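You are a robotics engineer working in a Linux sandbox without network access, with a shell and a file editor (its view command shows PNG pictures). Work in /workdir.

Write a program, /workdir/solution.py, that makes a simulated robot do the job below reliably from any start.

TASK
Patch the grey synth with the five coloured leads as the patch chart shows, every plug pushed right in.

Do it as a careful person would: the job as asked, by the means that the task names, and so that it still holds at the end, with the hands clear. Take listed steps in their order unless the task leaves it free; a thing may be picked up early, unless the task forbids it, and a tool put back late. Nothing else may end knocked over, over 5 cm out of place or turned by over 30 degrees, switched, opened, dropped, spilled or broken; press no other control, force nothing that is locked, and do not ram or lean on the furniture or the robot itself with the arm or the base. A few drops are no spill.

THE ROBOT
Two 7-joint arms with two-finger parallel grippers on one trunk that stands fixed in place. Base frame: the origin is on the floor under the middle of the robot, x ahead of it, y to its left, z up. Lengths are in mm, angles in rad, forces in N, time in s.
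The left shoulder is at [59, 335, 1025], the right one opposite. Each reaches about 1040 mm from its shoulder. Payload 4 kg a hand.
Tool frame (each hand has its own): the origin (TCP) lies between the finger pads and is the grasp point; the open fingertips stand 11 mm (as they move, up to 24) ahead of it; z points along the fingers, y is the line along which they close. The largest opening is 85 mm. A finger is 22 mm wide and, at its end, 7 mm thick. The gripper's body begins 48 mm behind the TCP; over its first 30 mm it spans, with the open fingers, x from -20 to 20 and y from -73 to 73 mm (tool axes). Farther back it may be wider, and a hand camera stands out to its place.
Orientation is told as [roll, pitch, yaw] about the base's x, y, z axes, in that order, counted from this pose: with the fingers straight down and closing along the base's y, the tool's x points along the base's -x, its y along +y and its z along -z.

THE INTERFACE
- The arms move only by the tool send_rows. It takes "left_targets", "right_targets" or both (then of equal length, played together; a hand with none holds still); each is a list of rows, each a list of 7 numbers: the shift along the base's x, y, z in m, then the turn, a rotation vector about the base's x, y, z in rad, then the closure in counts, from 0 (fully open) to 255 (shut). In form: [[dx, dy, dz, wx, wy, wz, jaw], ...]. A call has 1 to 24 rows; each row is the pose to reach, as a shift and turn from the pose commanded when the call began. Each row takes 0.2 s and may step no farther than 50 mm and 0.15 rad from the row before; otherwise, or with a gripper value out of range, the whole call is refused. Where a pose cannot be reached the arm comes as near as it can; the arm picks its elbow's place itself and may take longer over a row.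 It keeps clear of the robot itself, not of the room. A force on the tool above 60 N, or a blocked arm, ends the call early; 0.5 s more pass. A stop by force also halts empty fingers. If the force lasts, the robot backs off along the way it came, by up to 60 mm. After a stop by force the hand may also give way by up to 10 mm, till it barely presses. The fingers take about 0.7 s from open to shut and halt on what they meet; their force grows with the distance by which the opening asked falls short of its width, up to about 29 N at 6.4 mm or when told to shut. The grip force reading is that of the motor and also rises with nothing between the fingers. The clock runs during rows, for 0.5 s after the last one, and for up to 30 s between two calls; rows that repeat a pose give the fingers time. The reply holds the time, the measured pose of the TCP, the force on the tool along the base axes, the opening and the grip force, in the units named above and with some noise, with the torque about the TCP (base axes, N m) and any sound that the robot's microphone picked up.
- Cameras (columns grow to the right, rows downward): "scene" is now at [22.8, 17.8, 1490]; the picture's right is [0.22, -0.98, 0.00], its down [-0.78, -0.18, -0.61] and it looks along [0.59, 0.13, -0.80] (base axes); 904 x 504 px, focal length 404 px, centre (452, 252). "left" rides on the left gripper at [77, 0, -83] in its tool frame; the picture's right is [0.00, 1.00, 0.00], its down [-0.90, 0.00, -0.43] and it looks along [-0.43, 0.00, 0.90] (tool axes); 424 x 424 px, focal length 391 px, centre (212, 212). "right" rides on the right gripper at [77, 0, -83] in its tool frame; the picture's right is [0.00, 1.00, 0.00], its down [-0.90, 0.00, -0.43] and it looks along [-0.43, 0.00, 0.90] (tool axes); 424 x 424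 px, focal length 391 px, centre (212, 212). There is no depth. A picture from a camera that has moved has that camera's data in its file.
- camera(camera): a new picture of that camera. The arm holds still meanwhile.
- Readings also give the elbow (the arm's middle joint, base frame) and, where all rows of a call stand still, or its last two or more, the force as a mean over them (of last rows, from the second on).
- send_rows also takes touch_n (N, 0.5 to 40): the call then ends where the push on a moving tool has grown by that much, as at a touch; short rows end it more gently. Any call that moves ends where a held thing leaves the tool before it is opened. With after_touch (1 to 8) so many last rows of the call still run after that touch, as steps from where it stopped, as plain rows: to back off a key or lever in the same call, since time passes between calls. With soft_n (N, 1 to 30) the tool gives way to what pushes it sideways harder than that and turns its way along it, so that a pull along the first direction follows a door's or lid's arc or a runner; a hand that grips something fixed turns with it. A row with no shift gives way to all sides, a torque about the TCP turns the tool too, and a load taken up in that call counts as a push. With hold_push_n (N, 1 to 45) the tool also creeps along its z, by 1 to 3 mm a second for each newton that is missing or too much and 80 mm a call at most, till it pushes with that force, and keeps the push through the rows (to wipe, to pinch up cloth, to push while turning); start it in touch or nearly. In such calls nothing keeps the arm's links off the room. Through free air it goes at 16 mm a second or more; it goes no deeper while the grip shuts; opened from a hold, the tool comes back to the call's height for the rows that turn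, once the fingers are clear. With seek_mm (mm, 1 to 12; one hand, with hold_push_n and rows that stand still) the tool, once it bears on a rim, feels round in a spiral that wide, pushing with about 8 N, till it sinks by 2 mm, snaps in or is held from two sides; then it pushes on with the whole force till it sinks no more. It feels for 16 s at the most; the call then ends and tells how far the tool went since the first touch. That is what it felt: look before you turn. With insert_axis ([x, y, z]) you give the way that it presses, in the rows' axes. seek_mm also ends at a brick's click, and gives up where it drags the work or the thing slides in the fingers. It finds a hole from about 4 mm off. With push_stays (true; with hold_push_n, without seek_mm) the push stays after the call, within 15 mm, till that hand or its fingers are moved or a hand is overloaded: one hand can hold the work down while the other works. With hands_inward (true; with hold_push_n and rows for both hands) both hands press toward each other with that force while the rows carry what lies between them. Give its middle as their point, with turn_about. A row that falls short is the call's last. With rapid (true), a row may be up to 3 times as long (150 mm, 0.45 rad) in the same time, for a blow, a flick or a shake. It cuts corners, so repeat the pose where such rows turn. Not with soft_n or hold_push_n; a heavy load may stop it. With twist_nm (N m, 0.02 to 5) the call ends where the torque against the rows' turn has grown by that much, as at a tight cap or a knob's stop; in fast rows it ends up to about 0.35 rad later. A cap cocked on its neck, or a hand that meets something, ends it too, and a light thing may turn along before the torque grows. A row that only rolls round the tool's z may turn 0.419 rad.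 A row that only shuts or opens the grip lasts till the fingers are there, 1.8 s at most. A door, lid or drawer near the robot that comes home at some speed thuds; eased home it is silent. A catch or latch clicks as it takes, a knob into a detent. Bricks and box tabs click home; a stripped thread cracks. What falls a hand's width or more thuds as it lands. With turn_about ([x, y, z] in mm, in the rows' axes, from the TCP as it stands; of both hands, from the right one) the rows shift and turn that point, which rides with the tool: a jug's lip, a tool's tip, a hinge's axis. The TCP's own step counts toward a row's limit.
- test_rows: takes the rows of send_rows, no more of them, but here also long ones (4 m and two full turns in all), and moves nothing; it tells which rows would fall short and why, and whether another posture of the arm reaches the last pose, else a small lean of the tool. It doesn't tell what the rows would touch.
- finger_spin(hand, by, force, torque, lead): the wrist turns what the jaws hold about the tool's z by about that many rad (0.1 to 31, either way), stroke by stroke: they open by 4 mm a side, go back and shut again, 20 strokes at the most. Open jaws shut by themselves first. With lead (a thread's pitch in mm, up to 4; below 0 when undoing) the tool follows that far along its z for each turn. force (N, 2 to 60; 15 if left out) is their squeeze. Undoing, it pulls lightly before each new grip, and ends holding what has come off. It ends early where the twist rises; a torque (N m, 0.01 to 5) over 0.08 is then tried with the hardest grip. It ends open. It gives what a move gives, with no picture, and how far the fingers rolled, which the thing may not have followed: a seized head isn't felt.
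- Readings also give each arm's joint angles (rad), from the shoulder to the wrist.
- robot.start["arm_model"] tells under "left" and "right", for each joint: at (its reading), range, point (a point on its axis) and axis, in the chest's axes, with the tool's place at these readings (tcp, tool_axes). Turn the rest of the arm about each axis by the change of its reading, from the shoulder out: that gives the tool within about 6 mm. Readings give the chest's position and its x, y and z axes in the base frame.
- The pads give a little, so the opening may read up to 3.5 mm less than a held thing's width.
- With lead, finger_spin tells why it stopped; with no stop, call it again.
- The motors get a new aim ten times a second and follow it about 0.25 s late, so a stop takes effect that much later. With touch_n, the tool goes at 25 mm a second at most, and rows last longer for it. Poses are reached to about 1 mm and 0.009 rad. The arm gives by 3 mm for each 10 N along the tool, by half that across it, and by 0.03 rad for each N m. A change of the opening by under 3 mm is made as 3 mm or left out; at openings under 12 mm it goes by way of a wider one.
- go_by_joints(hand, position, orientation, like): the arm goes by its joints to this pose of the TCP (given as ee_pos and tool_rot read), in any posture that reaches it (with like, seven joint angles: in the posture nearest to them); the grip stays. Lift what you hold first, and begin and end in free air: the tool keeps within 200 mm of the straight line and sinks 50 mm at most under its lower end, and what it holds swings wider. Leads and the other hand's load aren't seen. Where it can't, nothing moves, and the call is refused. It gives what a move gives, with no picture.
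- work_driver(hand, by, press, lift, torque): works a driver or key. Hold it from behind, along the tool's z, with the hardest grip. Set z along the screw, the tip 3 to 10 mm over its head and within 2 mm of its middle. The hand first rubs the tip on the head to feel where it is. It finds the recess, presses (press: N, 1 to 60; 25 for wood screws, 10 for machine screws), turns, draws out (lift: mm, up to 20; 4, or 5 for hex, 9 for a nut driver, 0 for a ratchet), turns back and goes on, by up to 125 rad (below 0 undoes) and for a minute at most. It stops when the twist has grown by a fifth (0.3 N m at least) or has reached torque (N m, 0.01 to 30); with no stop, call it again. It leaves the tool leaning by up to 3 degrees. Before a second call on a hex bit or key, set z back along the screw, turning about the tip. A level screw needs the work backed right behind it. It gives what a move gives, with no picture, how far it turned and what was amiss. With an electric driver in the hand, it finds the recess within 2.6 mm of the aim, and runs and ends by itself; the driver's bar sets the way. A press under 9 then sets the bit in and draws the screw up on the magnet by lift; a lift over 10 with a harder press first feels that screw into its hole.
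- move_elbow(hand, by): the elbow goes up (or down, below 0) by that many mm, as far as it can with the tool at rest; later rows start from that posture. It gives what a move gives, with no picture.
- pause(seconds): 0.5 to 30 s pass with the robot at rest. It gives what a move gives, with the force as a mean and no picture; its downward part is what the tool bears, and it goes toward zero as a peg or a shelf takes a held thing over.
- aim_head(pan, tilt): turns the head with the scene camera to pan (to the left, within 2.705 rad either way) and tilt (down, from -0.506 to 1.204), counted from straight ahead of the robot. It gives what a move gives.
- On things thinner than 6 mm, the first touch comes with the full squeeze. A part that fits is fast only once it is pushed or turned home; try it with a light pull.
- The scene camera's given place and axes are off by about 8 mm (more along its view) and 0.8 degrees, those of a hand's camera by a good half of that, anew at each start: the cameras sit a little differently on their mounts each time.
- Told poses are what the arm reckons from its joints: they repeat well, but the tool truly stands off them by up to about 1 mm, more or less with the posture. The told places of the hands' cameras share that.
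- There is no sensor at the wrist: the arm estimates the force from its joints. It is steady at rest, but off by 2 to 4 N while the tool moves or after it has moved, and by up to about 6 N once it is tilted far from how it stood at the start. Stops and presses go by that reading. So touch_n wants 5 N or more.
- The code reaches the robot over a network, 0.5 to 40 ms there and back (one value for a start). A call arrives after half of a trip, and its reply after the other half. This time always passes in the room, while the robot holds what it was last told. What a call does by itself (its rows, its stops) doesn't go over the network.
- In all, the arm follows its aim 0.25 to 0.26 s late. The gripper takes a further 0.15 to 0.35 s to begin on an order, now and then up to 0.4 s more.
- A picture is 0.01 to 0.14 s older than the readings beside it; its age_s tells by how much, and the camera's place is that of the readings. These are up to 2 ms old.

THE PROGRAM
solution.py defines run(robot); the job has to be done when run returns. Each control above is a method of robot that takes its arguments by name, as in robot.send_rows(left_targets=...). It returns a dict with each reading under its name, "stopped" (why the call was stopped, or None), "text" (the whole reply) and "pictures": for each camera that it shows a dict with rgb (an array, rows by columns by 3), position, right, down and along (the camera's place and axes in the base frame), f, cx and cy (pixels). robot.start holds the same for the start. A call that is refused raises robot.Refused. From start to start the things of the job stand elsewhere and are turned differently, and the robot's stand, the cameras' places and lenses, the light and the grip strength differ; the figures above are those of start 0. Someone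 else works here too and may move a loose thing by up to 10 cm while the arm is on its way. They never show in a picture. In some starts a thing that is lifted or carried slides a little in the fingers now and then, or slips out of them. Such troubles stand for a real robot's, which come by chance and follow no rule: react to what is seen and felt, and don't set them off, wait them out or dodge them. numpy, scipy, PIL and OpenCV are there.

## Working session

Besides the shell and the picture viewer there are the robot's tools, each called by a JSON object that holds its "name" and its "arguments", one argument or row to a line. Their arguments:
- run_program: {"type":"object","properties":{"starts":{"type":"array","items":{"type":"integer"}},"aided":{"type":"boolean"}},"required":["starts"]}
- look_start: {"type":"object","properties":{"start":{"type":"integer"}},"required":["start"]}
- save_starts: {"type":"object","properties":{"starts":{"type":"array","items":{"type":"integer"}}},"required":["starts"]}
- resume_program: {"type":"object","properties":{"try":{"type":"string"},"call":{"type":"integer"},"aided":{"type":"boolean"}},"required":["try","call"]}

Start 0 reads:
time_s: 0.0
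left_ee_pos: [472.3, 268.6, 1031.1]
left_tool_rot: [0.0, 0.0, 0.0]
left_wrist_force: [0.0, 0.0, 0.0]
left_torque: [0.0, 0.0, 0.0]
left_grip_width: 85.3
left_gripper_force: 0.1
left_joint angles: [-0.138, 0.304, -0.382, 1.569, 0.117, 1.29, 2.882]
left_elbow: [182.0, 352.9, 1427.1]
right_ee_pos: [372.6, -49.6, 1117.9]
right_tool_rot: [0.002, 0.0, 0.0]
right_wrist_force: [0.0, 0.0, 0.0]
right_torque: [0.0, 0.0, 0.0]
right_grip_width: 85.3
right_gripper_force: 0.2
right_joint angles: [0.7, 0.253, -0.038, 1.332, 0.009, 1.555, 2.405]
right_elbow: [144.0, -266.0, 1432.0]
chest position: [0.1, -0.0, 1024.8]
chest axes: [[1.0, 0.0004, 0.0], [-0.0004, 1.0, 0.0], [0.0, 0.0, 1.0]]
head pan, tilt: [0.222, 0.92]
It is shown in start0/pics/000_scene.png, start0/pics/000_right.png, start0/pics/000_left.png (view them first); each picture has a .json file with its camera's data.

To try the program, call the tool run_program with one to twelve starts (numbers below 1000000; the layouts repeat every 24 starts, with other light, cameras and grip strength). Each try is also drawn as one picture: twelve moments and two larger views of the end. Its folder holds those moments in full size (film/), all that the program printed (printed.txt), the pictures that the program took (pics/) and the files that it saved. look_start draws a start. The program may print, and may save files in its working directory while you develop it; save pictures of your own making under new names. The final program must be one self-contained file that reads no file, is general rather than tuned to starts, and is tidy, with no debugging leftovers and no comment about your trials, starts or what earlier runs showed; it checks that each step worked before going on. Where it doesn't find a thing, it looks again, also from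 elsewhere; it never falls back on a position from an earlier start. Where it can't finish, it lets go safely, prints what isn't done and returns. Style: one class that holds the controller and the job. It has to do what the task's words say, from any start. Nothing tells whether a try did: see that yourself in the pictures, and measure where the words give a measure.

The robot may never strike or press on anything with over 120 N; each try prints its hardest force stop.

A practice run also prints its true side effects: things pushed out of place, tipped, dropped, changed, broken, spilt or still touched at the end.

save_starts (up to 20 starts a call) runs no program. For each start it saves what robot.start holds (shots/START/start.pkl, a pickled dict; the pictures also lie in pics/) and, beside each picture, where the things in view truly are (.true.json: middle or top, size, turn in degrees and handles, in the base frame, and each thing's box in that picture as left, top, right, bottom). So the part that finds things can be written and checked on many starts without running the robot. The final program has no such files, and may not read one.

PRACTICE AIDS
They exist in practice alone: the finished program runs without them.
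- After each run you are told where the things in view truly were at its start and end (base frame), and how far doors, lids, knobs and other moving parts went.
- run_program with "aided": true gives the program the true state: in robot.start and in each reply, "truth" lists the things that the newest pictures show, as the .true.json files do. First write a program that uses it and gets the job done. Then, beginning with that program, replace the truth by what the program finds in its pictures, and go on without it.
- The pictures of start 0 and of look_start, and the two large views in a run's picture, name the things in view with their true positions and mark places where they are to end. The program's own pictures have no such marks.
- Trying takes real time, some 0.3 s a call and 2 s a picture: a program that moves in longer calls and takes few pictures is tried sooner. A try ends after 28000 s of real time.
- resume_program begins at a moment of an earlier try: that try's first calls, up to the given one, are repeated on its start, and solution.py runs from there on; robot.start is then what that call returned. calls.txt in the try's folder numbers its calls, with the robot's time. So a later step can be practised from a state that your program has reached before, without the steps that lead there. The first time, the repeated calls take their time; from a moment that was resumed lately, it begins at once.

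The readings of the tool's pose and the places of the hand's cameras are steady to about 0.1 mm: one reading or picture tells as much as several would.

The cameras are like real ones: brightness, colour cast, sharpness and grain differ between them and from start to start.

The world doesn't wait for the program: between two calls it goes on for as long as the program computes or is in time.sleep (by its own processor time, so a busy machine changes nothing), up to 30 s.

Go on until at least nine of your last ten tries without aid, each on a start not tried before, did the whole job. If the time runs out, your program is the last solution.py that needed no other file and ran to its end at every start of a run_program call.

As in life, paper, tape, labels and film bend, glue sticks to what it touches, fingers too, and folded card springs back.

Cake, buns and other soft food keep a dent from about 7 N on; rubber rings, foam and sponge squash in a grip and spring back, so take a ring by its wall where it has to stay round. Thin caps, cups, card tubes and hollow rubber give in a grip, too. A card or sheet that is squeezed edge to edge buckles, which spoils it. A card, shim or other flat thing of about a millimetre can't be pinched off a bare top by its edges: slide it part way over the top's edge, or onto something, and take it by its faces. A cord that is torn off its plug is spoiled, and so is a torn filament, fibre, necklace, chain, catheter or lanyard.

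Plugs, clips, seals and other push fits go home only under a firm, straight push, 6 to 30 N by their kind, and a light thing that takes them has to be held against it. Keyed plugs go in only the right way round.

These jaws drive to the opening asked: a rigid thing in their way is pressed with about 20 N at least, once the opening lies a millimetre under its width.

```bash
cd /workdir; ls -laR . | head -50; cat start0/pics/*.json
```

```text
.:
total 16
drwxr-xr-x  4 agent agent 4096 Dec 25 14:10 .
drwxr-xr-x 22 root  root  4096 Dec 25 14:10 ..
drwxr-xr-x  2 agent agent 4096 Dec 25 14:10 pics
drwxr-xr-x  3 agent agent 4096 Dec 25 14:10 start0

./pics:
total 8
drwxr-xr-x 2 agent agent 4096 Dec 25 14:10 .
drwxr-xr-x 4 agent agent 4096 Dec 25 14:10 ..

./start0:
total 12
drwxr-xr-x 3 agent agent 4096 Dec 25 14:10 .
drwxr-xr-x 4 agent agent 4096 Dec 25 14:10 ..
drwxr-xr-x 2 agent agent 4096 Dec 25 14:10 pics

./start0/pics:
total 1124
drwxr-xr-x 2 agent agent   4096 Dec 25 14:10 .
drwxr-xr-x 3 agent agent   4096 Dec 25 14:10 ..
-rw-r--r-- 1 agent agent    195 Jan  1  1970 000_left.json
-rw-r--r-- 1 agent agent 270785 Jan  1  1970 000_left.png
-rw-r--r-- 1 agent agent    193 Jan  1  1970 000_right.json
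-rw-r--r-- 1 agent agent 218577 Jan  1  1970 000_right.png
-rw-r--r-- 1 agent agent    193 Jan  1  1970 000_scene.json
-rw-r--r-- 1 agent agent 633166 Jan  1  1970 000_scene.png
{"position": [394.9, 268.7, 1114.7], "right": [-0.0004, 1.0, -0.0004], "down": [0.9024, 0.0005, 0.4309], "along": [0.4309, -0.0002, -0.9024], "f": 391.0, "cx": 212.0, "cy": 212.0, "age_s": 0.047}{"position": [294.5, -49.6, 1200.3], "right": [-0.0005, 1.0, 0.0008], "down": [0.9026, 0.0001, 0.4303], "along": [0.4303, 0.0009, -0.9026], "f": 391.0, "cx": 212.0, "cy": 212.0, "age_s": 0.053}{"position": [22.8, 17.8, 1490.0], "right": [0.2209, -0.9753, 0.0], "down": [-0.776, -0.1757, -0.6057], "along": [0.5908, 0.1338, -0.7957], "f": 404.5, "cx": 452.0, "cy": 252.0, "age_s": 0.025}
```

View /workdir/start0/pics/000_scene.png

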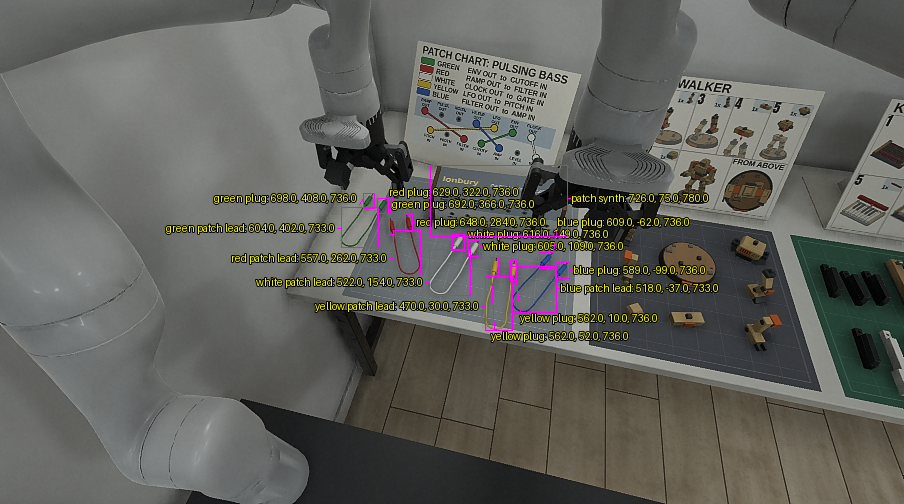

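View /workdir/start0/pics/000_right.png

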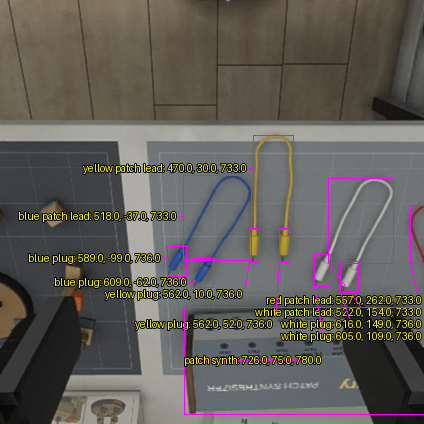

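View /workdir/start0/pics/000_left.png

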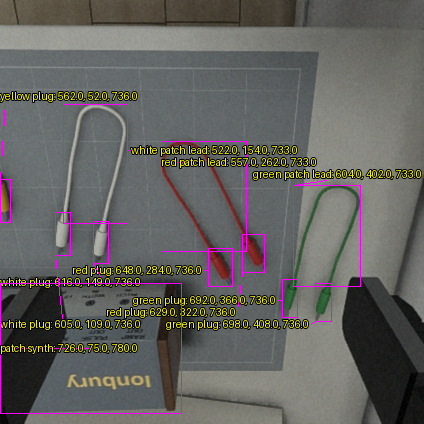

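{"name": "save_starts", "arguments": {
  "starts": [0,1,2,3,4,5,6,7,8,9,10,11]
}}

```text
shots/0: start.pkl, pics/000_scene.true.json, pics/000_right.true.json, pics/000_left.true.json
shots/1: start.pkl, pics/000_scene.true.json, pics/000_right.true.json, pics/000_left.true.json
shots/2: start.pkl, pics/000_scene.true.json, pics/000_right.true.json, pics/000_left.true.json
shots/3: start.pkl, pics/000_scene.true.json, pics/000_right.true.json, pics/000_left.true.json
shots/4: start.pkl, pics/000_scene.true.json, pics/000_right.true.json, pics/000_left.true.json
shots/5: start.pkl, pics/000_scene.true.json, pics/000_right.true.json, pics/000_left.true.json
shots/6: start.pkl, pics/000_scene.true.json, pics/000_right.true.json, pics/000_left.true.json
shots/7: start.pkl, pics/000_scene.true.json, pics/000_right.true.json, pics/000_left.true.json
shots/8: start.pkl, pics/000_scene.true.json, pics/000_right.true.json, pics/000_left.true.json
shots/9: start.pkl, pics/000_scene.true.json, pics/000_right.true.json, pics/000_left.true.json
shots/10: start.pkl, pics/000_scene.true.json, pics/000_right.true.json, pics/000_left.true.json
shots/11: start.pkl, pics/000_scene.true.json, pics/000_right.true.json, pics/000_left.true.json
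```

```bash
cd /workdir; ls -R shots | head -40; nproc; free -g; python3 -c "import cv2, scipy, numpy, PIL, sys; print(cv2.__version__, scipy.__version__, numpy.__version__, PIL.__version__, sys.version)"; pip list 2>/dev/null
```

```text
shots:
0
1
10
11
2
3
4
5
6
7
8
9

shots/0:
pics
start.pkl

shots/0/pics:
000_left.json
000_left.png
000_left.true.json
000_right.json
000_right.png
000_right.true.json
000_scene.json
000_scene.png
000_scene.true.json

shots/1:
pics
start.pkl

shots/1/pics:
000_left.json
000_left.png
000_left.true.json
000_right.json
000_right.png
000_right.true.json
2
               total        used        free      shared  buff/cache   available
Mem:               3           0           3           0           0           3
Swap:              0           0           0
4.12.0 1.16.1 2.3.5 12.3.0 3.13.15 (main, Aug  5 2026, 12:25:43) [GCC 15.3.0]
```

{"name": "save_starts", "arguments": {
  "starts": [12,13,14,15,16,17,18,19,20,21,22,23]
}}

```text
shots/12: start.pkl, pics/000_scene.true.json, pics/000_right.true.json, pics/000_left.true.json
shots/13: start.pkl, pics/000_scene.true.json, pics/000_right.true.json, pics/000_left.true.json
shots/14: start.pkl, pics/000_scene.true.json, pics/000_right.true.json, pics/000_left.true.json
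shots/15: start.pkl, pics/000_scene.true.json, pics/000_right.true.json, pics/000_left.true.json
shots/16: start.pkl, pics/000_scene.true.json, pics/000_right.true.json, pics/000_left.true.json
shots/17: start.pkl, pics/000_scene.true.json, pics/000_right.true.json, pics/000_left.true.json
shots/18: start.pkl, pics/000_scene.true.json, pics/000_right.true.json, pics/000_left.true.json
shots/19: start.pkl, pics/000_scene.true.json, pics/000_right.true.json, pics/000_left.true.json
shots/20: start.pkl, pics/000_scene.true.json, pics/000_right.true.json, pics/000_left.true.json
shots/21: start.pkl, pics/000_scene.true.json, pics/000_right.true.json, pics/000_left.true.json
shots/22: start.pkl, pics/000_scene.true.json, pics/000_right.true.json, pics/000_left.true.json
shots/23: start.pkl, pics/000_scene.true.json, pics/000_right.true.json, pics/000_left.true.json
```

```bash
cd /workdir; cat shots/0/pics/000_scene.true.json; echo; python3 -c "
import pickle
d=pickle.load(open('shots/0/start.pkl','rb'))
for k,v in d.items():
    if k=='pictures':
        for c,p in v.items(): print(c,{a:(b if a!='rgb' else b.shape) for a,b in p.items()})
    else: print(k,':',v)
"
```

```text
{"time_s": 0.0, "things": [{"name": "green patch lead", "centre": [604.0, 402.0, 733.0], "corners": [[552.0, 394.0, 732.0], [667.0, 370.0, 736.0], [673.0, 412.0, 736.0], [559.0, 428.0, 732.0]], "top_z": 736.0, "box": [341, 207, 378, 247]}, {"name": "green plug", "centre": [698.0, 408.0, 736.0], "size": [12.0, 12.0, 54.0], "yaw": -99.0, "tilt": 90, "foot_top_z": [730.0, 742.0], "box": [363, 193, 374, 208]}, {"name": "green plug", "centre": [692.0, 366.0, 736.0], "size": [12.0, 12.0, 54.0], "yaw": -99.0, "tilt": 90, "foot_top_z": [730.0, 742.0], "box": [377, 198, 388, 213]}, {"name": "red patch lead", "centre":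 [557.0, 262.0, 733.0], "corners": [[504.0, 253.0, 732.0], [517.0, 224.0, 732.0], [626.0, 273.0, 736.0], [607.0, 311.0, 736.0]], "top_z": 736.0, "box": [393, 230, 420, 275]}, {"name": "red plug", "centre": [629.0, 322.0, 736.0], "size": [12.0, 12.0, 54.0], "yaw": -63.0, "tilt": 90, "foot_top_z": [730.0, 742.0], "box": [389, 217, 395, 234]}, {"name": "red plug", "centre": [648.0, 284.0, 736.0], "size": [12.0, 12.0, 54.0], "yaw": -63.0, "tilt": 90, "foot_top_z": [730.0, 742.0], "box": [405, 214, 412, 231]}, {"name": "white patch lead", "centre": [522.0, 154.0, 733.0], "corners": [[469.0, 153.0, 732.0], [581.0, 115.0, 736.0], [592.0, 156.0, 736.0], [480.0, 185.0, 732.0]], "top_z": 736.0, "box": [429, 249, 470, 295]}, {"name": "white plug", "centre": [616.0, 149.0, 736.0], "size": [12.0, 12.0, 54.0], "yaw": -105.0, "tilt": 90, "foot_top_z": [730.0, 742.0], "box": [452, 234, 464, 250]}, {"name": "white plug", "centre": [605.0, 109.0, 736.0], "size": [12.0, 12.0, 54.0], "yaw": -105.0, "tilt": 90, "foot_top_z": [730.0, 742.0], "box": [468, 240, 479, 256]}, {"name": "yellow patch lead", "centre": [470.0, 30.0, 733.0], "corners": [[415.0, 43.0, 732.0], [417.0, 13.0, 732.0], [537.0, 10.0, 736.0], [537.0, 52.0, 736.0]], "top_z": 736.0, "box": [485, 276, 512, 330]}, {"name": "yellow plug", "centre": [562.0, 52.0, 736.0], "size": [12.0, 12.0, 54.0], "yaw": -90.0, "tilt": 90, "foot_top_z": [730.0, 742.0], "box": [491, 257, 498, 276]}, {"name": "yellow plug", "centre": [562.0, 10.0, 736.0], "size": [12.0, 12.0, 54.0], "yaw": -90.0, "tilt": 90, "foot_top_z": [730.0, 742.0], "box": [510, 260, 516, 280]}, {"name": "blue patch lead", "centre": [518.0, -37.0, 733.0], "corners": [[463.0, -26.0, 732.0], [567.0, -87.0, 736.0], [587.0, -50.0, 736.0], [481.0, 0.0, 732.0]], "top_z": 736.0, "box":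 [511, 266, 556, 312]}, {"name": "blue plug", "centre": [609.0, -62.0, 736.0], "size": [12.0, 12.0, 54.0], "yaw": -119.0, "tilt": 90, "foot_top_z": [730.0, 742.0], "box": [539, 252, 553, 268]}, {"name": "blue plug", "centre": [589.0, -99.0, 736.0], "size": [12.0, 12.0, 54.0], "yaw": -119.0, "tilt": 90, "foot_top_z": [730.0, 742.0], "box": [555, 262, 569, 278]}, {"name": "patch synth", "centre": [726.0, 75.0, 780.0], "size": [316.0, 99.0, 100.0], "yaw": -87.0, "tilt": 0, "foot_top_z": [730.0, 830.0], "box": [430, 165, 567, 236]}]}
stopped : None
text : time_s: 0.0
left_ee_pos: [472.3, 268.6, 1031.1]
left_tool_rot: [0.0, 0.0, 0.0]
left_wrist_force: [0.0, 0.0, 0.0]
left_torque: [0.0, 0.0, 0.0]
left_grip_width: 85.3
left_gripper_force: 0.1
left_joint angles: [-0.138, 0.304, -0.382, 1.569, 0.117, 1.29, 2.882]
left_elbow: [182.0, 352.9, 1427.1]
right_ee_pos: [372.6, -49.6, 1117.9]
right_tool_rot: [0.002, 0.0, 0.0]
right_wrist_force: [0.0, 0.0, 0.0]
right_torque: [0.0, 0.0, 0.0]
right_grip_width: 85.3
right_gripper_force: 0.2
right_joint angles: [0.7, 0.253, -0.038, 1.332, 0.009, 1.555, 2.405]
right_elbow: [144.0, -266.0, 1432.0]
chest position: [0.1, -0.0, 1024.8]
chest axes: [[1.0, 0.0004, 0.0], [-0.0004, 1.0, 0.0], [0.0, 0.0, 1.0]]
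head pan, tilt: [0.222, 0.92]
time_s : 0.0
left_ee_pos : [472.3, 268.6, 1031.1]
left_tool_rot : [0.0, 0.0, 0.0]
left_wrist_force : [0.0, 0.0, 0.0]
left_torque : [0.0, 0.0, 0.0]
left_grip_width : 85.3
left_gripper_force : 0.1
left_joint angles : [-0.138, 0.304, -0.382, 1.569, 0.117, 1.29, 2.882]
left_elbow : [182.0, 352.9, 1427.1]
right_ee_pos : [372.6, -49.6, 1117.9]
right_tool_rot : [0.002, 0.0, 0.0]
right_wrist_force : [0.0, 0.0, 0.0]
right_torque : [0.0, 0.0, 0.0]
right_grip_width : 85.3
right_gripper_force : 0.2
right_joint angles : [0.7, 0.253, -0.038, 1.332, 0.009, 1.555, 2.405]
right_elbow : [144.0, -266.0, 1432.0]
chest position : [0.1, -0.0, 1024.8]
chest axes : [[1.0, 0.0004, 0.0], [-0.0004, 1.0, 0.0], [0.0, 0.0, 1.0]]
head pan, tilt : [0.222, 0.92]
scene {'position': array([  22.8,   17.8, 1490. ]), 'right': array([ 0.2209, -0.9753,  0.    ]), 'down': array([-0.776 , -0.1757, -0.6057]), 'along': array([ 0.5908,  0.1338, -0.7957]), 'f': 404.5, 'cx': 452.0, 'cy': 252.0, 'age_s': 0.025, 'rgb': (504, 904, 3)}
right {'position': array([ 294.5,  -49.6, 1200.3]), 'right': array([-5.e-04,  1.e+00,  8.e-04]), 'down': array([9.026e-01, 1.000e-04, 4.303e-01]), 'along': array([ 4.303e-01,  9.000e-04, -9.026e-01]), 'f': 391.0, 'cx': 212.0, 'cy': 212.0, 'age_s': 0.053, 'rgb': (424, 424, 3)}
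left {'position': array([ 394.9,  268.7, 1114.7]), 'right': array([-4.e-04,  1.e+00, -4.e-04]), 'down': array([9.024e-01, 5.000e-04, 4.309e-01]), 'along': array([ 4.309e-01, -2.000e-04, -9.024e-01]), 'f': 391.0, 'cx': 212.0, 'cy': 212.0, 'age_s': 0.047, 'rgb': (424, 424, 3)}
arm_model : {'left': {'at': [-0.13771, 0.30456, -0.3817, 1.5694, 0.11676, 1.28945, 2.88084], 'range': [[-3.05433, 3.05433], [-2.19911, 2.19911], [-3.05433, 3.05433], [0.03491, 2.53073], [-3.05433, 3.05433], [-2.04204, 2.04204], [-3.05433, 3.05433]], 'point': [[60.0, 330.0, -128.4], [59.3, 335.3, 0.0], [120.9, 350.3, 200.7], [181.9, 352.8, 402.1], [374.0, 295.1, 345.1], [472.3, 268.7, 315.8], [472.4, 268.5, 148.3]], 'axis': [[0.0, 0.0, -1.0], [-0.1373, 0.9905, 0.0], [0.297, 0.0412, 0.954], [0.2246, 0.968, -0.1117], [0.9285, -0.2474, -0.2769], [0.2575, 0.9663, 0.0003], [0.0008, 0.0, -1.0]], 'slides': [False, False, False, False, False, False, False], 'tcp': [472.6, 268.5, 6.3], 'tool_axes': [[-1.0, -0.0003, -0.0008], [-0.0003, 1.0, 0.0], [0.0008, 0.0, -1.0]]}, 'right': {'at': [0.69953, 0.2536, -0.03822, 1.33238, 0.00873, 1.55491, 2.40541], 'range': [[-3.05433, 3.05433], [-2.19911, 2.19911], [-3.05433, 3.05433], [0.03491, 2.53073], [-3.05433, 3.05433], [-2.04204, 2.04204], [-3.05433, 3.05433]], 'point': [[60.0, -330.0, -128.4], [63.5, -334.1, 0.0], [108.0, -305.0, 203.6], [144.1, -266.3, 407.4], [294.2, -121.6, 404.3], [372.5, -50.3, 402.7], [372.4, -50.0, 235.2]], 'axis': [[0.0, 0.0, 1.0], [-0.6438, 0.7652, 0.0], [-0.192, -0.1616, -0.968], [-0.6716, 0.7409, 0.0096], [-0.7407, -0.6717, 0.0151], [-0.6717, 0.7408, 0.0008], [-0.0001, -0.0012, 1.0]], 'slides': [False, False, False, False, False, False, False], 'tcp': [372.5, -49.8, 93.2], 'tool_axes': [[-1.0, -0.0004, -0.0001], [-0.0004, 1.0, 0.0012], [0.0001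, 0.0012, -1.0]]}}
```

View /workdir/shots/0/pics/000_scene.png

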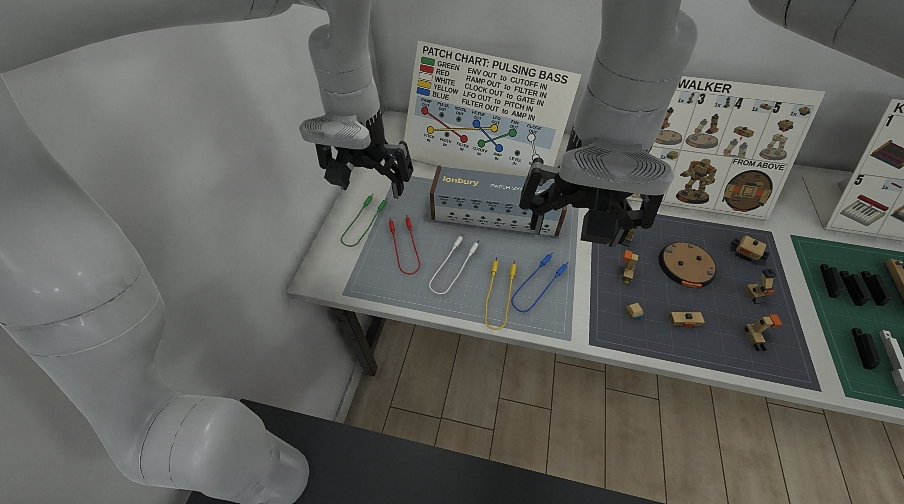

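```bash
cd /workdir; mkdir -p v; cat > mont.py <<'E'
import pickle, numpy as np, cv2, json
for g in range(4):
    ims=[]
    for s in range(g*6,g*6+6):
        d=pickle.load(open(f'shots/{s}/start.pkl','rb'))
        im=d['pictures']['scene']['rgb'][:380,200:760].copy()
        cv2.putText(im,str(s),(5,25),0,0.9,(255,0,0),2)
        ims.append(im)
    m=np.vstack([np.hstack(ims[:3]),np.hstack(ims[3:])])
    cv2.imwrite(f'v/m{g}.png',m[...,::-1])
for s in range(24):
    d=pickle.load(open(f'shots/{s}/start.pkl','rb'))
    t=json.load(open(f'shots/{s}/pics/000_scene.true.json'))['things']
    print(s,d['left_ee_pos'],d['right_ee_pos'],d['head pan, tilt'],d['chest position'],[ (x['centre'],x['size'],x['yaw']) for x in t if 'synth' in x['name']], set(x['name'] for x in t if 'plug' not in x['name'] and 'lead' not in x['name']))
    print('    ',[(x['name'][0],x['centre'][:2],x['yaw']) for x in t if 'plug' in x['name']])
E
python3 mont.py
```

```text
0 [472.3, 268.6, 1031.1] [372.6, -49.6, 1117.9] [0.222, 0.92] [0.1, -0.0, 1024.8] [([726.0, 75.0, 780.0], [316.0, 99.0, 100.0], -87.0)] {'patch synth'}
     [('g', [698.0, 408.0], -99.0), ('g', [692.0, 366.0], -99.0), ('r', [629.0, 322.0], -63.0), ('r', [648.0, 284.0], -63.0), ('w', [616.0, 149.0], -105.0), ('w', [605.0, 109.0], -105.0), ('y', [562.0, 52.0], -90.0), ('y', [562.0, 10.0], -90.0), ('b', [609.0, -62.0], -119.0), ('b', [589.0, -99.0], -119.0)]
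1 [469.8, 273.4, 1075.4] [466.2, -576.3, 1028.1] [0.227, 0.785] [-0.1, 0.1, 1024.8] [] {'black piano key'}
     [('g', [693.0, 398.0], -85.0), ('g', [696.0, 356.0], -85.0), ('r', [602.0, 258.0], -99.0), ('r', [595.0, 216.0], -99.0), ('w', [605.0, 129.0], -120.0), ('w', [584.0, 93.0], -120.0), ('y', [579.0, 51.0], -87.0), ('y', [581.0, 9.0], -87.0), ('b', [576.0, -87.0], -94.0), ('b', [573.0, -129.0], -94.0)]
2 [467.8, 343.6, 1018.2] [453.6, -75.9, 1117.4] [0.312, 0.991] [0.0, 0.0, 1024.8] [] {'model head'}
     [('g', [703.0, 319.0], -86.0), ('g', [706.0, 277.0], -86.0), ('r', [557.0, 223.0], -101.0), ('r', [549.0, 181.0], -101.0), ('w', [583.0, 137.0], -106.0), ('w', [572.0, 96.0], -106.0), ('y', [581.0, 46.0], -112.0), ('y', [565.0, 7.0], -112.0), ('b', [590.0, -68.0], -79.0), ('b', [598.0, -109.0], -79.0)]
3 [450.3, 304.2, 1114.4] [454.5, -69.1, 1046.3] [0.616, 0.983] [0.0, -0.0, 1024.6] [] {'lamp arm'}
     [('g', [506.0, 328.0], -65.0), ('g', [524.0, 294.0], -69.0), ('r', [548.0, 228.0], -87.0), ('r', [548.0, 187.0], -93.0), ('w', [551.0, 156.0], -91.0), ('w', [551.0, 114.0], -91.0), ('y', [525.0, 71.0], -88.0), ('y', [527.0, 29.0], -88.0), ('b', [524.0, -17.0], -83.0), ('b', [530.0, -59.0], -83.0)]
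4 [457.7, 292.6, 1068.5] [453.3, -78.0, 1061.9] [0.305, 0.969] [0.0, 0.0, 1024.8] [] {'lamp arm'}
     [('g', [538.0, 310.0], -85.0), ('g', [541.0, 269.0], -85.0), ('r', [504.0, 231.0], -98.0), ('r', [498.0, 189.0], -98.0), ('w', [505.0, 150.0], -104.0), ('w', [495.0, 109.0], -104.0), ('y', [653.0, -67.0], -74.0), ('y', [664.0, -108.0], -74.0), ('b', [545.0, -72.0], -89.0), ('b', [546.0, -114.0], -89.0)]
5 [448.0, 379.9, 1046.5] [469.4, -571.6, 1066.2] [0.25, 0.956] [-0.1, -0.0, 1024.8] [] {'black piano key'}
     [('g', [567.0, 353.0], -98.0), ('g', [561.0, 311.0], -98.0), ('r', [624.0, 228.0], -86.0), ('r', [626.0, 192.0], -90.0), ('w', [608.0, 129.0], -108.0), ('w', [593.0, 92.0], -112.0), ('y', [594.0, 40.0], -94.0), ('y', [591.0, -2.0], -94.0), ('b', [672.0, -96.0], -84.0), ('b', [676.0, -138.0], -84.0)]
6 [461.9, 424.0, 1104.4] [375.1, -32.3, 1096.6] [0.578, 1.126] [0.1, -0.2, 1024.8] [] {'model head'}
     [('g', [606.0, 439.0], -122.0), ('g', [583.0, 403.0], -122.0), ('r', [553.0, 306.0], -111.0), ('r', [538.0, 266.0], -111.0), ('w', [545.0, 176.0], -76.0), ('w', [556.0, 135.0], -76.0), ('y', [527.0, 86.0], -79.0), ('y', [534.0, 45.0], -79.0), ('b', [649.0, -71.0], -95.0), ('b', [645.0, -112.0], -95.0)]
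7 [479.7, 403.2, 1116.2] [453.3, -74.7, 1084.4] [0.087, 0.92] [0.1, 0.0, 1024.8] [] {'model head'}
     [('g', [690.0, 387.0], -81.0), ('g', [697.0, 345.0], -81.0), ('r', [595.0, 249.0], -103.0), ('r', [586.0, 208.0], -102.0), ('w', [595.0, 126.0], -107.0), ('w', [583.0, 86.0], -107.0), ('y', [548.0, 43.0], -100.0), ('y', [541.0, 2.0], -100.0), ('b', [666.0, -85.0], -62.0), ('b', [685.0, -122.0], -62.0)]
8 [495.3, 369.4, 1020.8] [455.2, -66.7, 1120.1] [0.435, 0.901] [0.1, -0.0, 1024.7] [] {'model head'}
     [('g', [687.0, 392.0], -116.0), ('g', [668.0, 354.0], -116.0), ('r', [585.0, 295.0], -87.0), ('r', [585.0, 253.0], -84.0), ('w', [551.0, 188.0], -95.0), ('w', [553.0, 174.0], -87.0), ('y', [593.0, 111.0], 108.0), ('y', [602.0, 85.0], 77.0), ('b', [616.0, 3.0], -110.0), ('b', [586.0, -27.0], -106.0)]
9 [445.7, 311.0, 1114.4] [447.0, -107.6, 1036.5] [0.127, 0.908] [-0.2, 0.0, 1024.8] [] {'model head'}
     [('g', [545.0, 324.0], -73.0), ('g', [557.0, 284.0], -73.0), ('r', [541.0, 240.0], -74.0), ('r', [551.0, 200.0], -75.0), ('w', [566.0, 131.0], -102.0), ('w', [553.0, 92.0], -104.0), ('y', [569.0, 41.0], -102.0), ('y', [560.0, 0.0], -102.0), ('b', [567.0, -81.0], -95.0), ('b', [563.0, -123.0], -95.0)]
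10 [400.8, 502.7, 1121.1] [375.8, 17.0, 1041.9] [0.393, 0.956] [0.2, -0.2, 1024.7] [] {'model head'}
     [('g', [644.0, 498.0], -58.0), ('g', [666.0, 462.0], -58.0), ('r', [512.0, 329.0], -86.0), ('r', [515.0, 287.0], -86.0), ('w', [546.0, 247.0], -99.0), ('w', [539.0, 206.0], -99.0), ('y', [512.0, 145.0], -80.0), ('y', [520.0, 104.0], -80.0), ('b', [651.0, -13.0], -108.0), ('b', [638.0, -53.0], -108.0)]
11 [447.5, 431.6, 1047.2] [376.5, 3.3, 1091.2] [0.29, 0.951] [0.2, 0.0, 1025.0] [] {'model head'}
     [('g', [508.0, 421.0], -110.0), ('g', [493.0, 382.0], -110.0), ('r', [661.0, 448.0], -109.0), ('r', [647.0, 408.0], -109.0), ('w', [521.0, 245.0], -89.0), ('w', [522.0, 203.0], -89.0), ('y', [497.0, 139.0], -89.0), ('y', [498.0, 97.0], -89.0), ('b', [544.0, 14.0], -69.0), ('b', [559.0, -25.0], -69.0)]
12 [381.0, 498.1, 1121.1] [375.3, -28.0, 1030.4] [0.356, 0.894] [0.2, 0.1, 1024.9] [] {'model head'}
     [('g', [654.0, 492.0], -83.0), ('g', [659.0, 451.0], -83.0), ('r', [557.0, 408.0], -90.0), ('r', [557.0, 366.0], -90.0), ('w', [605.0, 335.0], -95.0), ('w', [601.0, 293.0], -95.0), ('y', [599.0, 231.0], -97.0), ('y', [594.0, 189.0], -97.0), ('b', [593.0, 51.0], -100.0), ('b', [586.0, 9.0], -99.0)]
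13 [456.8, 294.1, 1087.3] [453.4, -76.7, 1038.3] [0.347, 1.026] [0.1, 0.0, 1024.8] [] {'model head'}
     [('g', [676.0, 406.0], -78.0), ('g', [685.0, 365.0], -78.0), ('r', [601.0, 263.0], -68.0), ('r', [617.0, 224.0], -68.0), ('w', [553.0, 151.0], -58.0), ('w', [573.0, 115.0], -63.0), ('y', [632.0, 55.0], -100.0), ('y', [625.0, 13.0], -100.0), ('b', [705.0, -136.0], -110.0), ('b', [691.0, -175.0], -110.0)]
14 [506.1, 415.1, 1033.6] [531.1, -115.1, 1020.9] [0.152, 0.922] [-0.0, 0.1, 1024.6] [] {'lamp arm'}
     [('g', [665.0, 340.0], -92.0), ('g', [663.0, 298.0], -92.0), ('r', [568.0, 235.0], -104.0), ('r', [558.0, 194.0], -104.0), ('w', [561.0, 125.0], -89.0), ('w', [562.0, 83.0], -89.0), ('y', [618.0, 39.0], -99.0), ('y', [612.0, -2.0], -99.0), ('b', [536.0, -17.0], -82.0), ('b', [542.0, -59.0], -82.0)]
15 [490.0, 391.7, 1063.9] [531.1, -113.9, 1025.2] [0.112, 0.913] [0.1, 0.1, 1025.0] [] {'lamp arm'}
     [('g', [520.0, 324.0], -79.0), ('g', [528.0, 283.0], -79.0), ('r', [638.0, 260.0], -105.0), ('r', [627.0, 219.0], -105.0), ('w', [621.0, 151.0], -122.0), ('w', [599.0, 116.0], -122.0), ('y', [585.0, 42.0], -114.0), ('y', [568.0, 4.0], -114.0), ('b', [714.0, -48.0], -115.0), ('b', [696.0, -86.0], -115.0)]
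16 [486.8, 352.2, 1055.4] [373.9, -36.8, 1114.0] [0.023, 0.958] [-0.1, 0.0, 1024.9] [([659.0, 145.0, 780.0], [316.0, 99.0, 100.0], -89.0)] {'patch synth'}
     [('g', [666.0, 375.0], -109.0), ('g', [652.0, 335.0], -109.0), ('r', [553.0, 245.0], -119.0), ('r', [532.0, 209.0], -119.0), ('w', [530.0, 136.0], -93.0), ('w', [529.0, 94.0], -93.0), ('y', [627.0, -57.0], -58.0), ('y', [650.0, -93.0], -58.0), ('b', [531.0, -78.0], -56.0), ('b', [554.0, -113.0], -57.0)]
17 [405.6, 455.2, 1113.6] [502.3, -504.7, 1034.0] [0.745, 0.892] [-0.1, 0.2, 1024.7] [] {'black piano key'}
     [('g', [597.0, 471.0], -100.0), ('g', [590.0, 430.0], -100.0), ('r', [574.0, 352.0], -124.0), ('r', [550.0, 317.0], -124.0), ('w', [544.0, 246.0], -66.0), ('w', [560.0, 207.0], -66.0), ('y', [613.0, 160.0], -111.0), ('y', [597.0, 121.0], -111.0), ('b', [613.0, 64.0], -71.0), ('b', [626.0, 24.0], -71.0)]
18 [412.2, 473.0, 1120.7] [376.1, -2.6, 1103.1] [0.257, 0.908] [0.0, 0.1, 1024.8] [] {'model head'}
     [('g', [706.0, 476.0], -104.0), ('g', [696.0, 436.0], -104.0), ('r', [557.0, 327.0], -98.0), ('r', [552.0, 285.0], -98.0), ('w', [548.0, 246.0], -90.0), ('w', [548.0, 204.0], -90.0), ('y', [547.0, 137.0], -85.0), ('y', [550.0, 95.0], -85.0), ('b', [626.0, -13.0], -92.0), ('b', [624.0, -55.0], -92.0)]
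19 [482.7, 320.5, 1033.3] [447.8, -104.0, 1119.2] [0.188, 0.944] [0.1, -0.1, 1024.6] [([650.0, 102.0, 780.0], [316.0, 99.0, 100.0], -92.0)] {'patch synth'}
     [('g', [605.0, 354.0], -120.0), ('g', [584.0, 317.0], -120.0), ('r', [522.0, 243.0], -111.0), ('r', [507.0, 204.0], -111.0), ('w', [536.0, 125.0], -78.0), ('w', [544.0, 84.0], -78.0), ('y', [542.0, 40.0], -83.0), ('y', [547.0, -1.0], -83.0), ('b', [662.0, -127.0], -104.0), ('b', [651.0, -167.0], -104.0)]
20 [489.6, 405.3, 1065.3] [454.1, -73.4, 1055.8] [0.49, 0.955] [-0.0, -0.2, 1024.8] [] {'model head'}
     [('g', [607.0, 371.0], -108.0), ('g', [594.0, 331.0], -108.0), ('r', [639.0, 252.0], -72.0), ('r', [651.0, 211.0], -70.0), ('w', [658.0, 160.0], -121.0), ('w', [629.0, 126.0], -127.0), ('y', [527.0, 56.0], -52.0), ('y', [553.0, 23.0], -52.0), ('b', [648.0, -15.0], -74.0), ('b', [660.0, -56.0], -74.0)]
21 [485.2, 397.2, 1092.0] [375.2, -29.8, 1110.9] [0.311, 0.895] [-0.1, -0.2, 1024.8] [] {'model head'}
     [('g', [565.0, 360.0], -103.0), ('g', [556.0, 319.0], -103.0), ('r', [557.0, 278.0], -88.0), ('r', [558.0, 236.0], -88.0), ('w', [578.0, 177.0], -76.0), ('w', [588.0, 136.0], -76.0), ('y', [603.0, 100.0], -84.0), ('y', [601.0, 54.0], -84.0), ('b', [600.0, 11.0], -109.0), ('b', [587.0, -24.0], -111.0)]
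22 [466.8, 278.8, 1070.0] [451.6, -83.9, 1062.5] [0.129, 0.906] [0.1, 0.1, 1024.7] [] {'model head'}
     [('g', [675.0, 402.0], -111.0), ('g', [660.0, 363.0], -111.0), ('r', [679.0, 322.0], -84.0), ('r', [684.0, 280.0], -84.0), ('w', [648.0, 163.0], -83.0), ('w', [653.0, 121.0], -83.0), ('y', [575.0, 55.0], -120.0), ('y', [554.0, 18.0], -120.0), ('b', [547.0, -50.0], -124.0), ('b', [524.0, -85.0], -124.0)]
23 [450.7, 436.1, 1113.7] [376.4, 2.2, 1060.3] [0.37, 0.904] [0.0, 0.0, 1024.8] [] {'model head'}
     [('g', [558.0, 448.0], -114.0), ('g', [542.0, 409.0], -114.0), ('r', [579.0, 354.0], -114.0), ('r', [562.0, 316.0], -114.0), ('w', [549.0, 263.0], 107.0), ('w', [555.0, 244.0], 83.0), ('y', [586.0, 149.0], -102.0), ('y', [572.0, 110.0], -109.0), ('b', [546.0, 65.0], -91.0), ('b', [545.0, 23.0], -91.0)]
```

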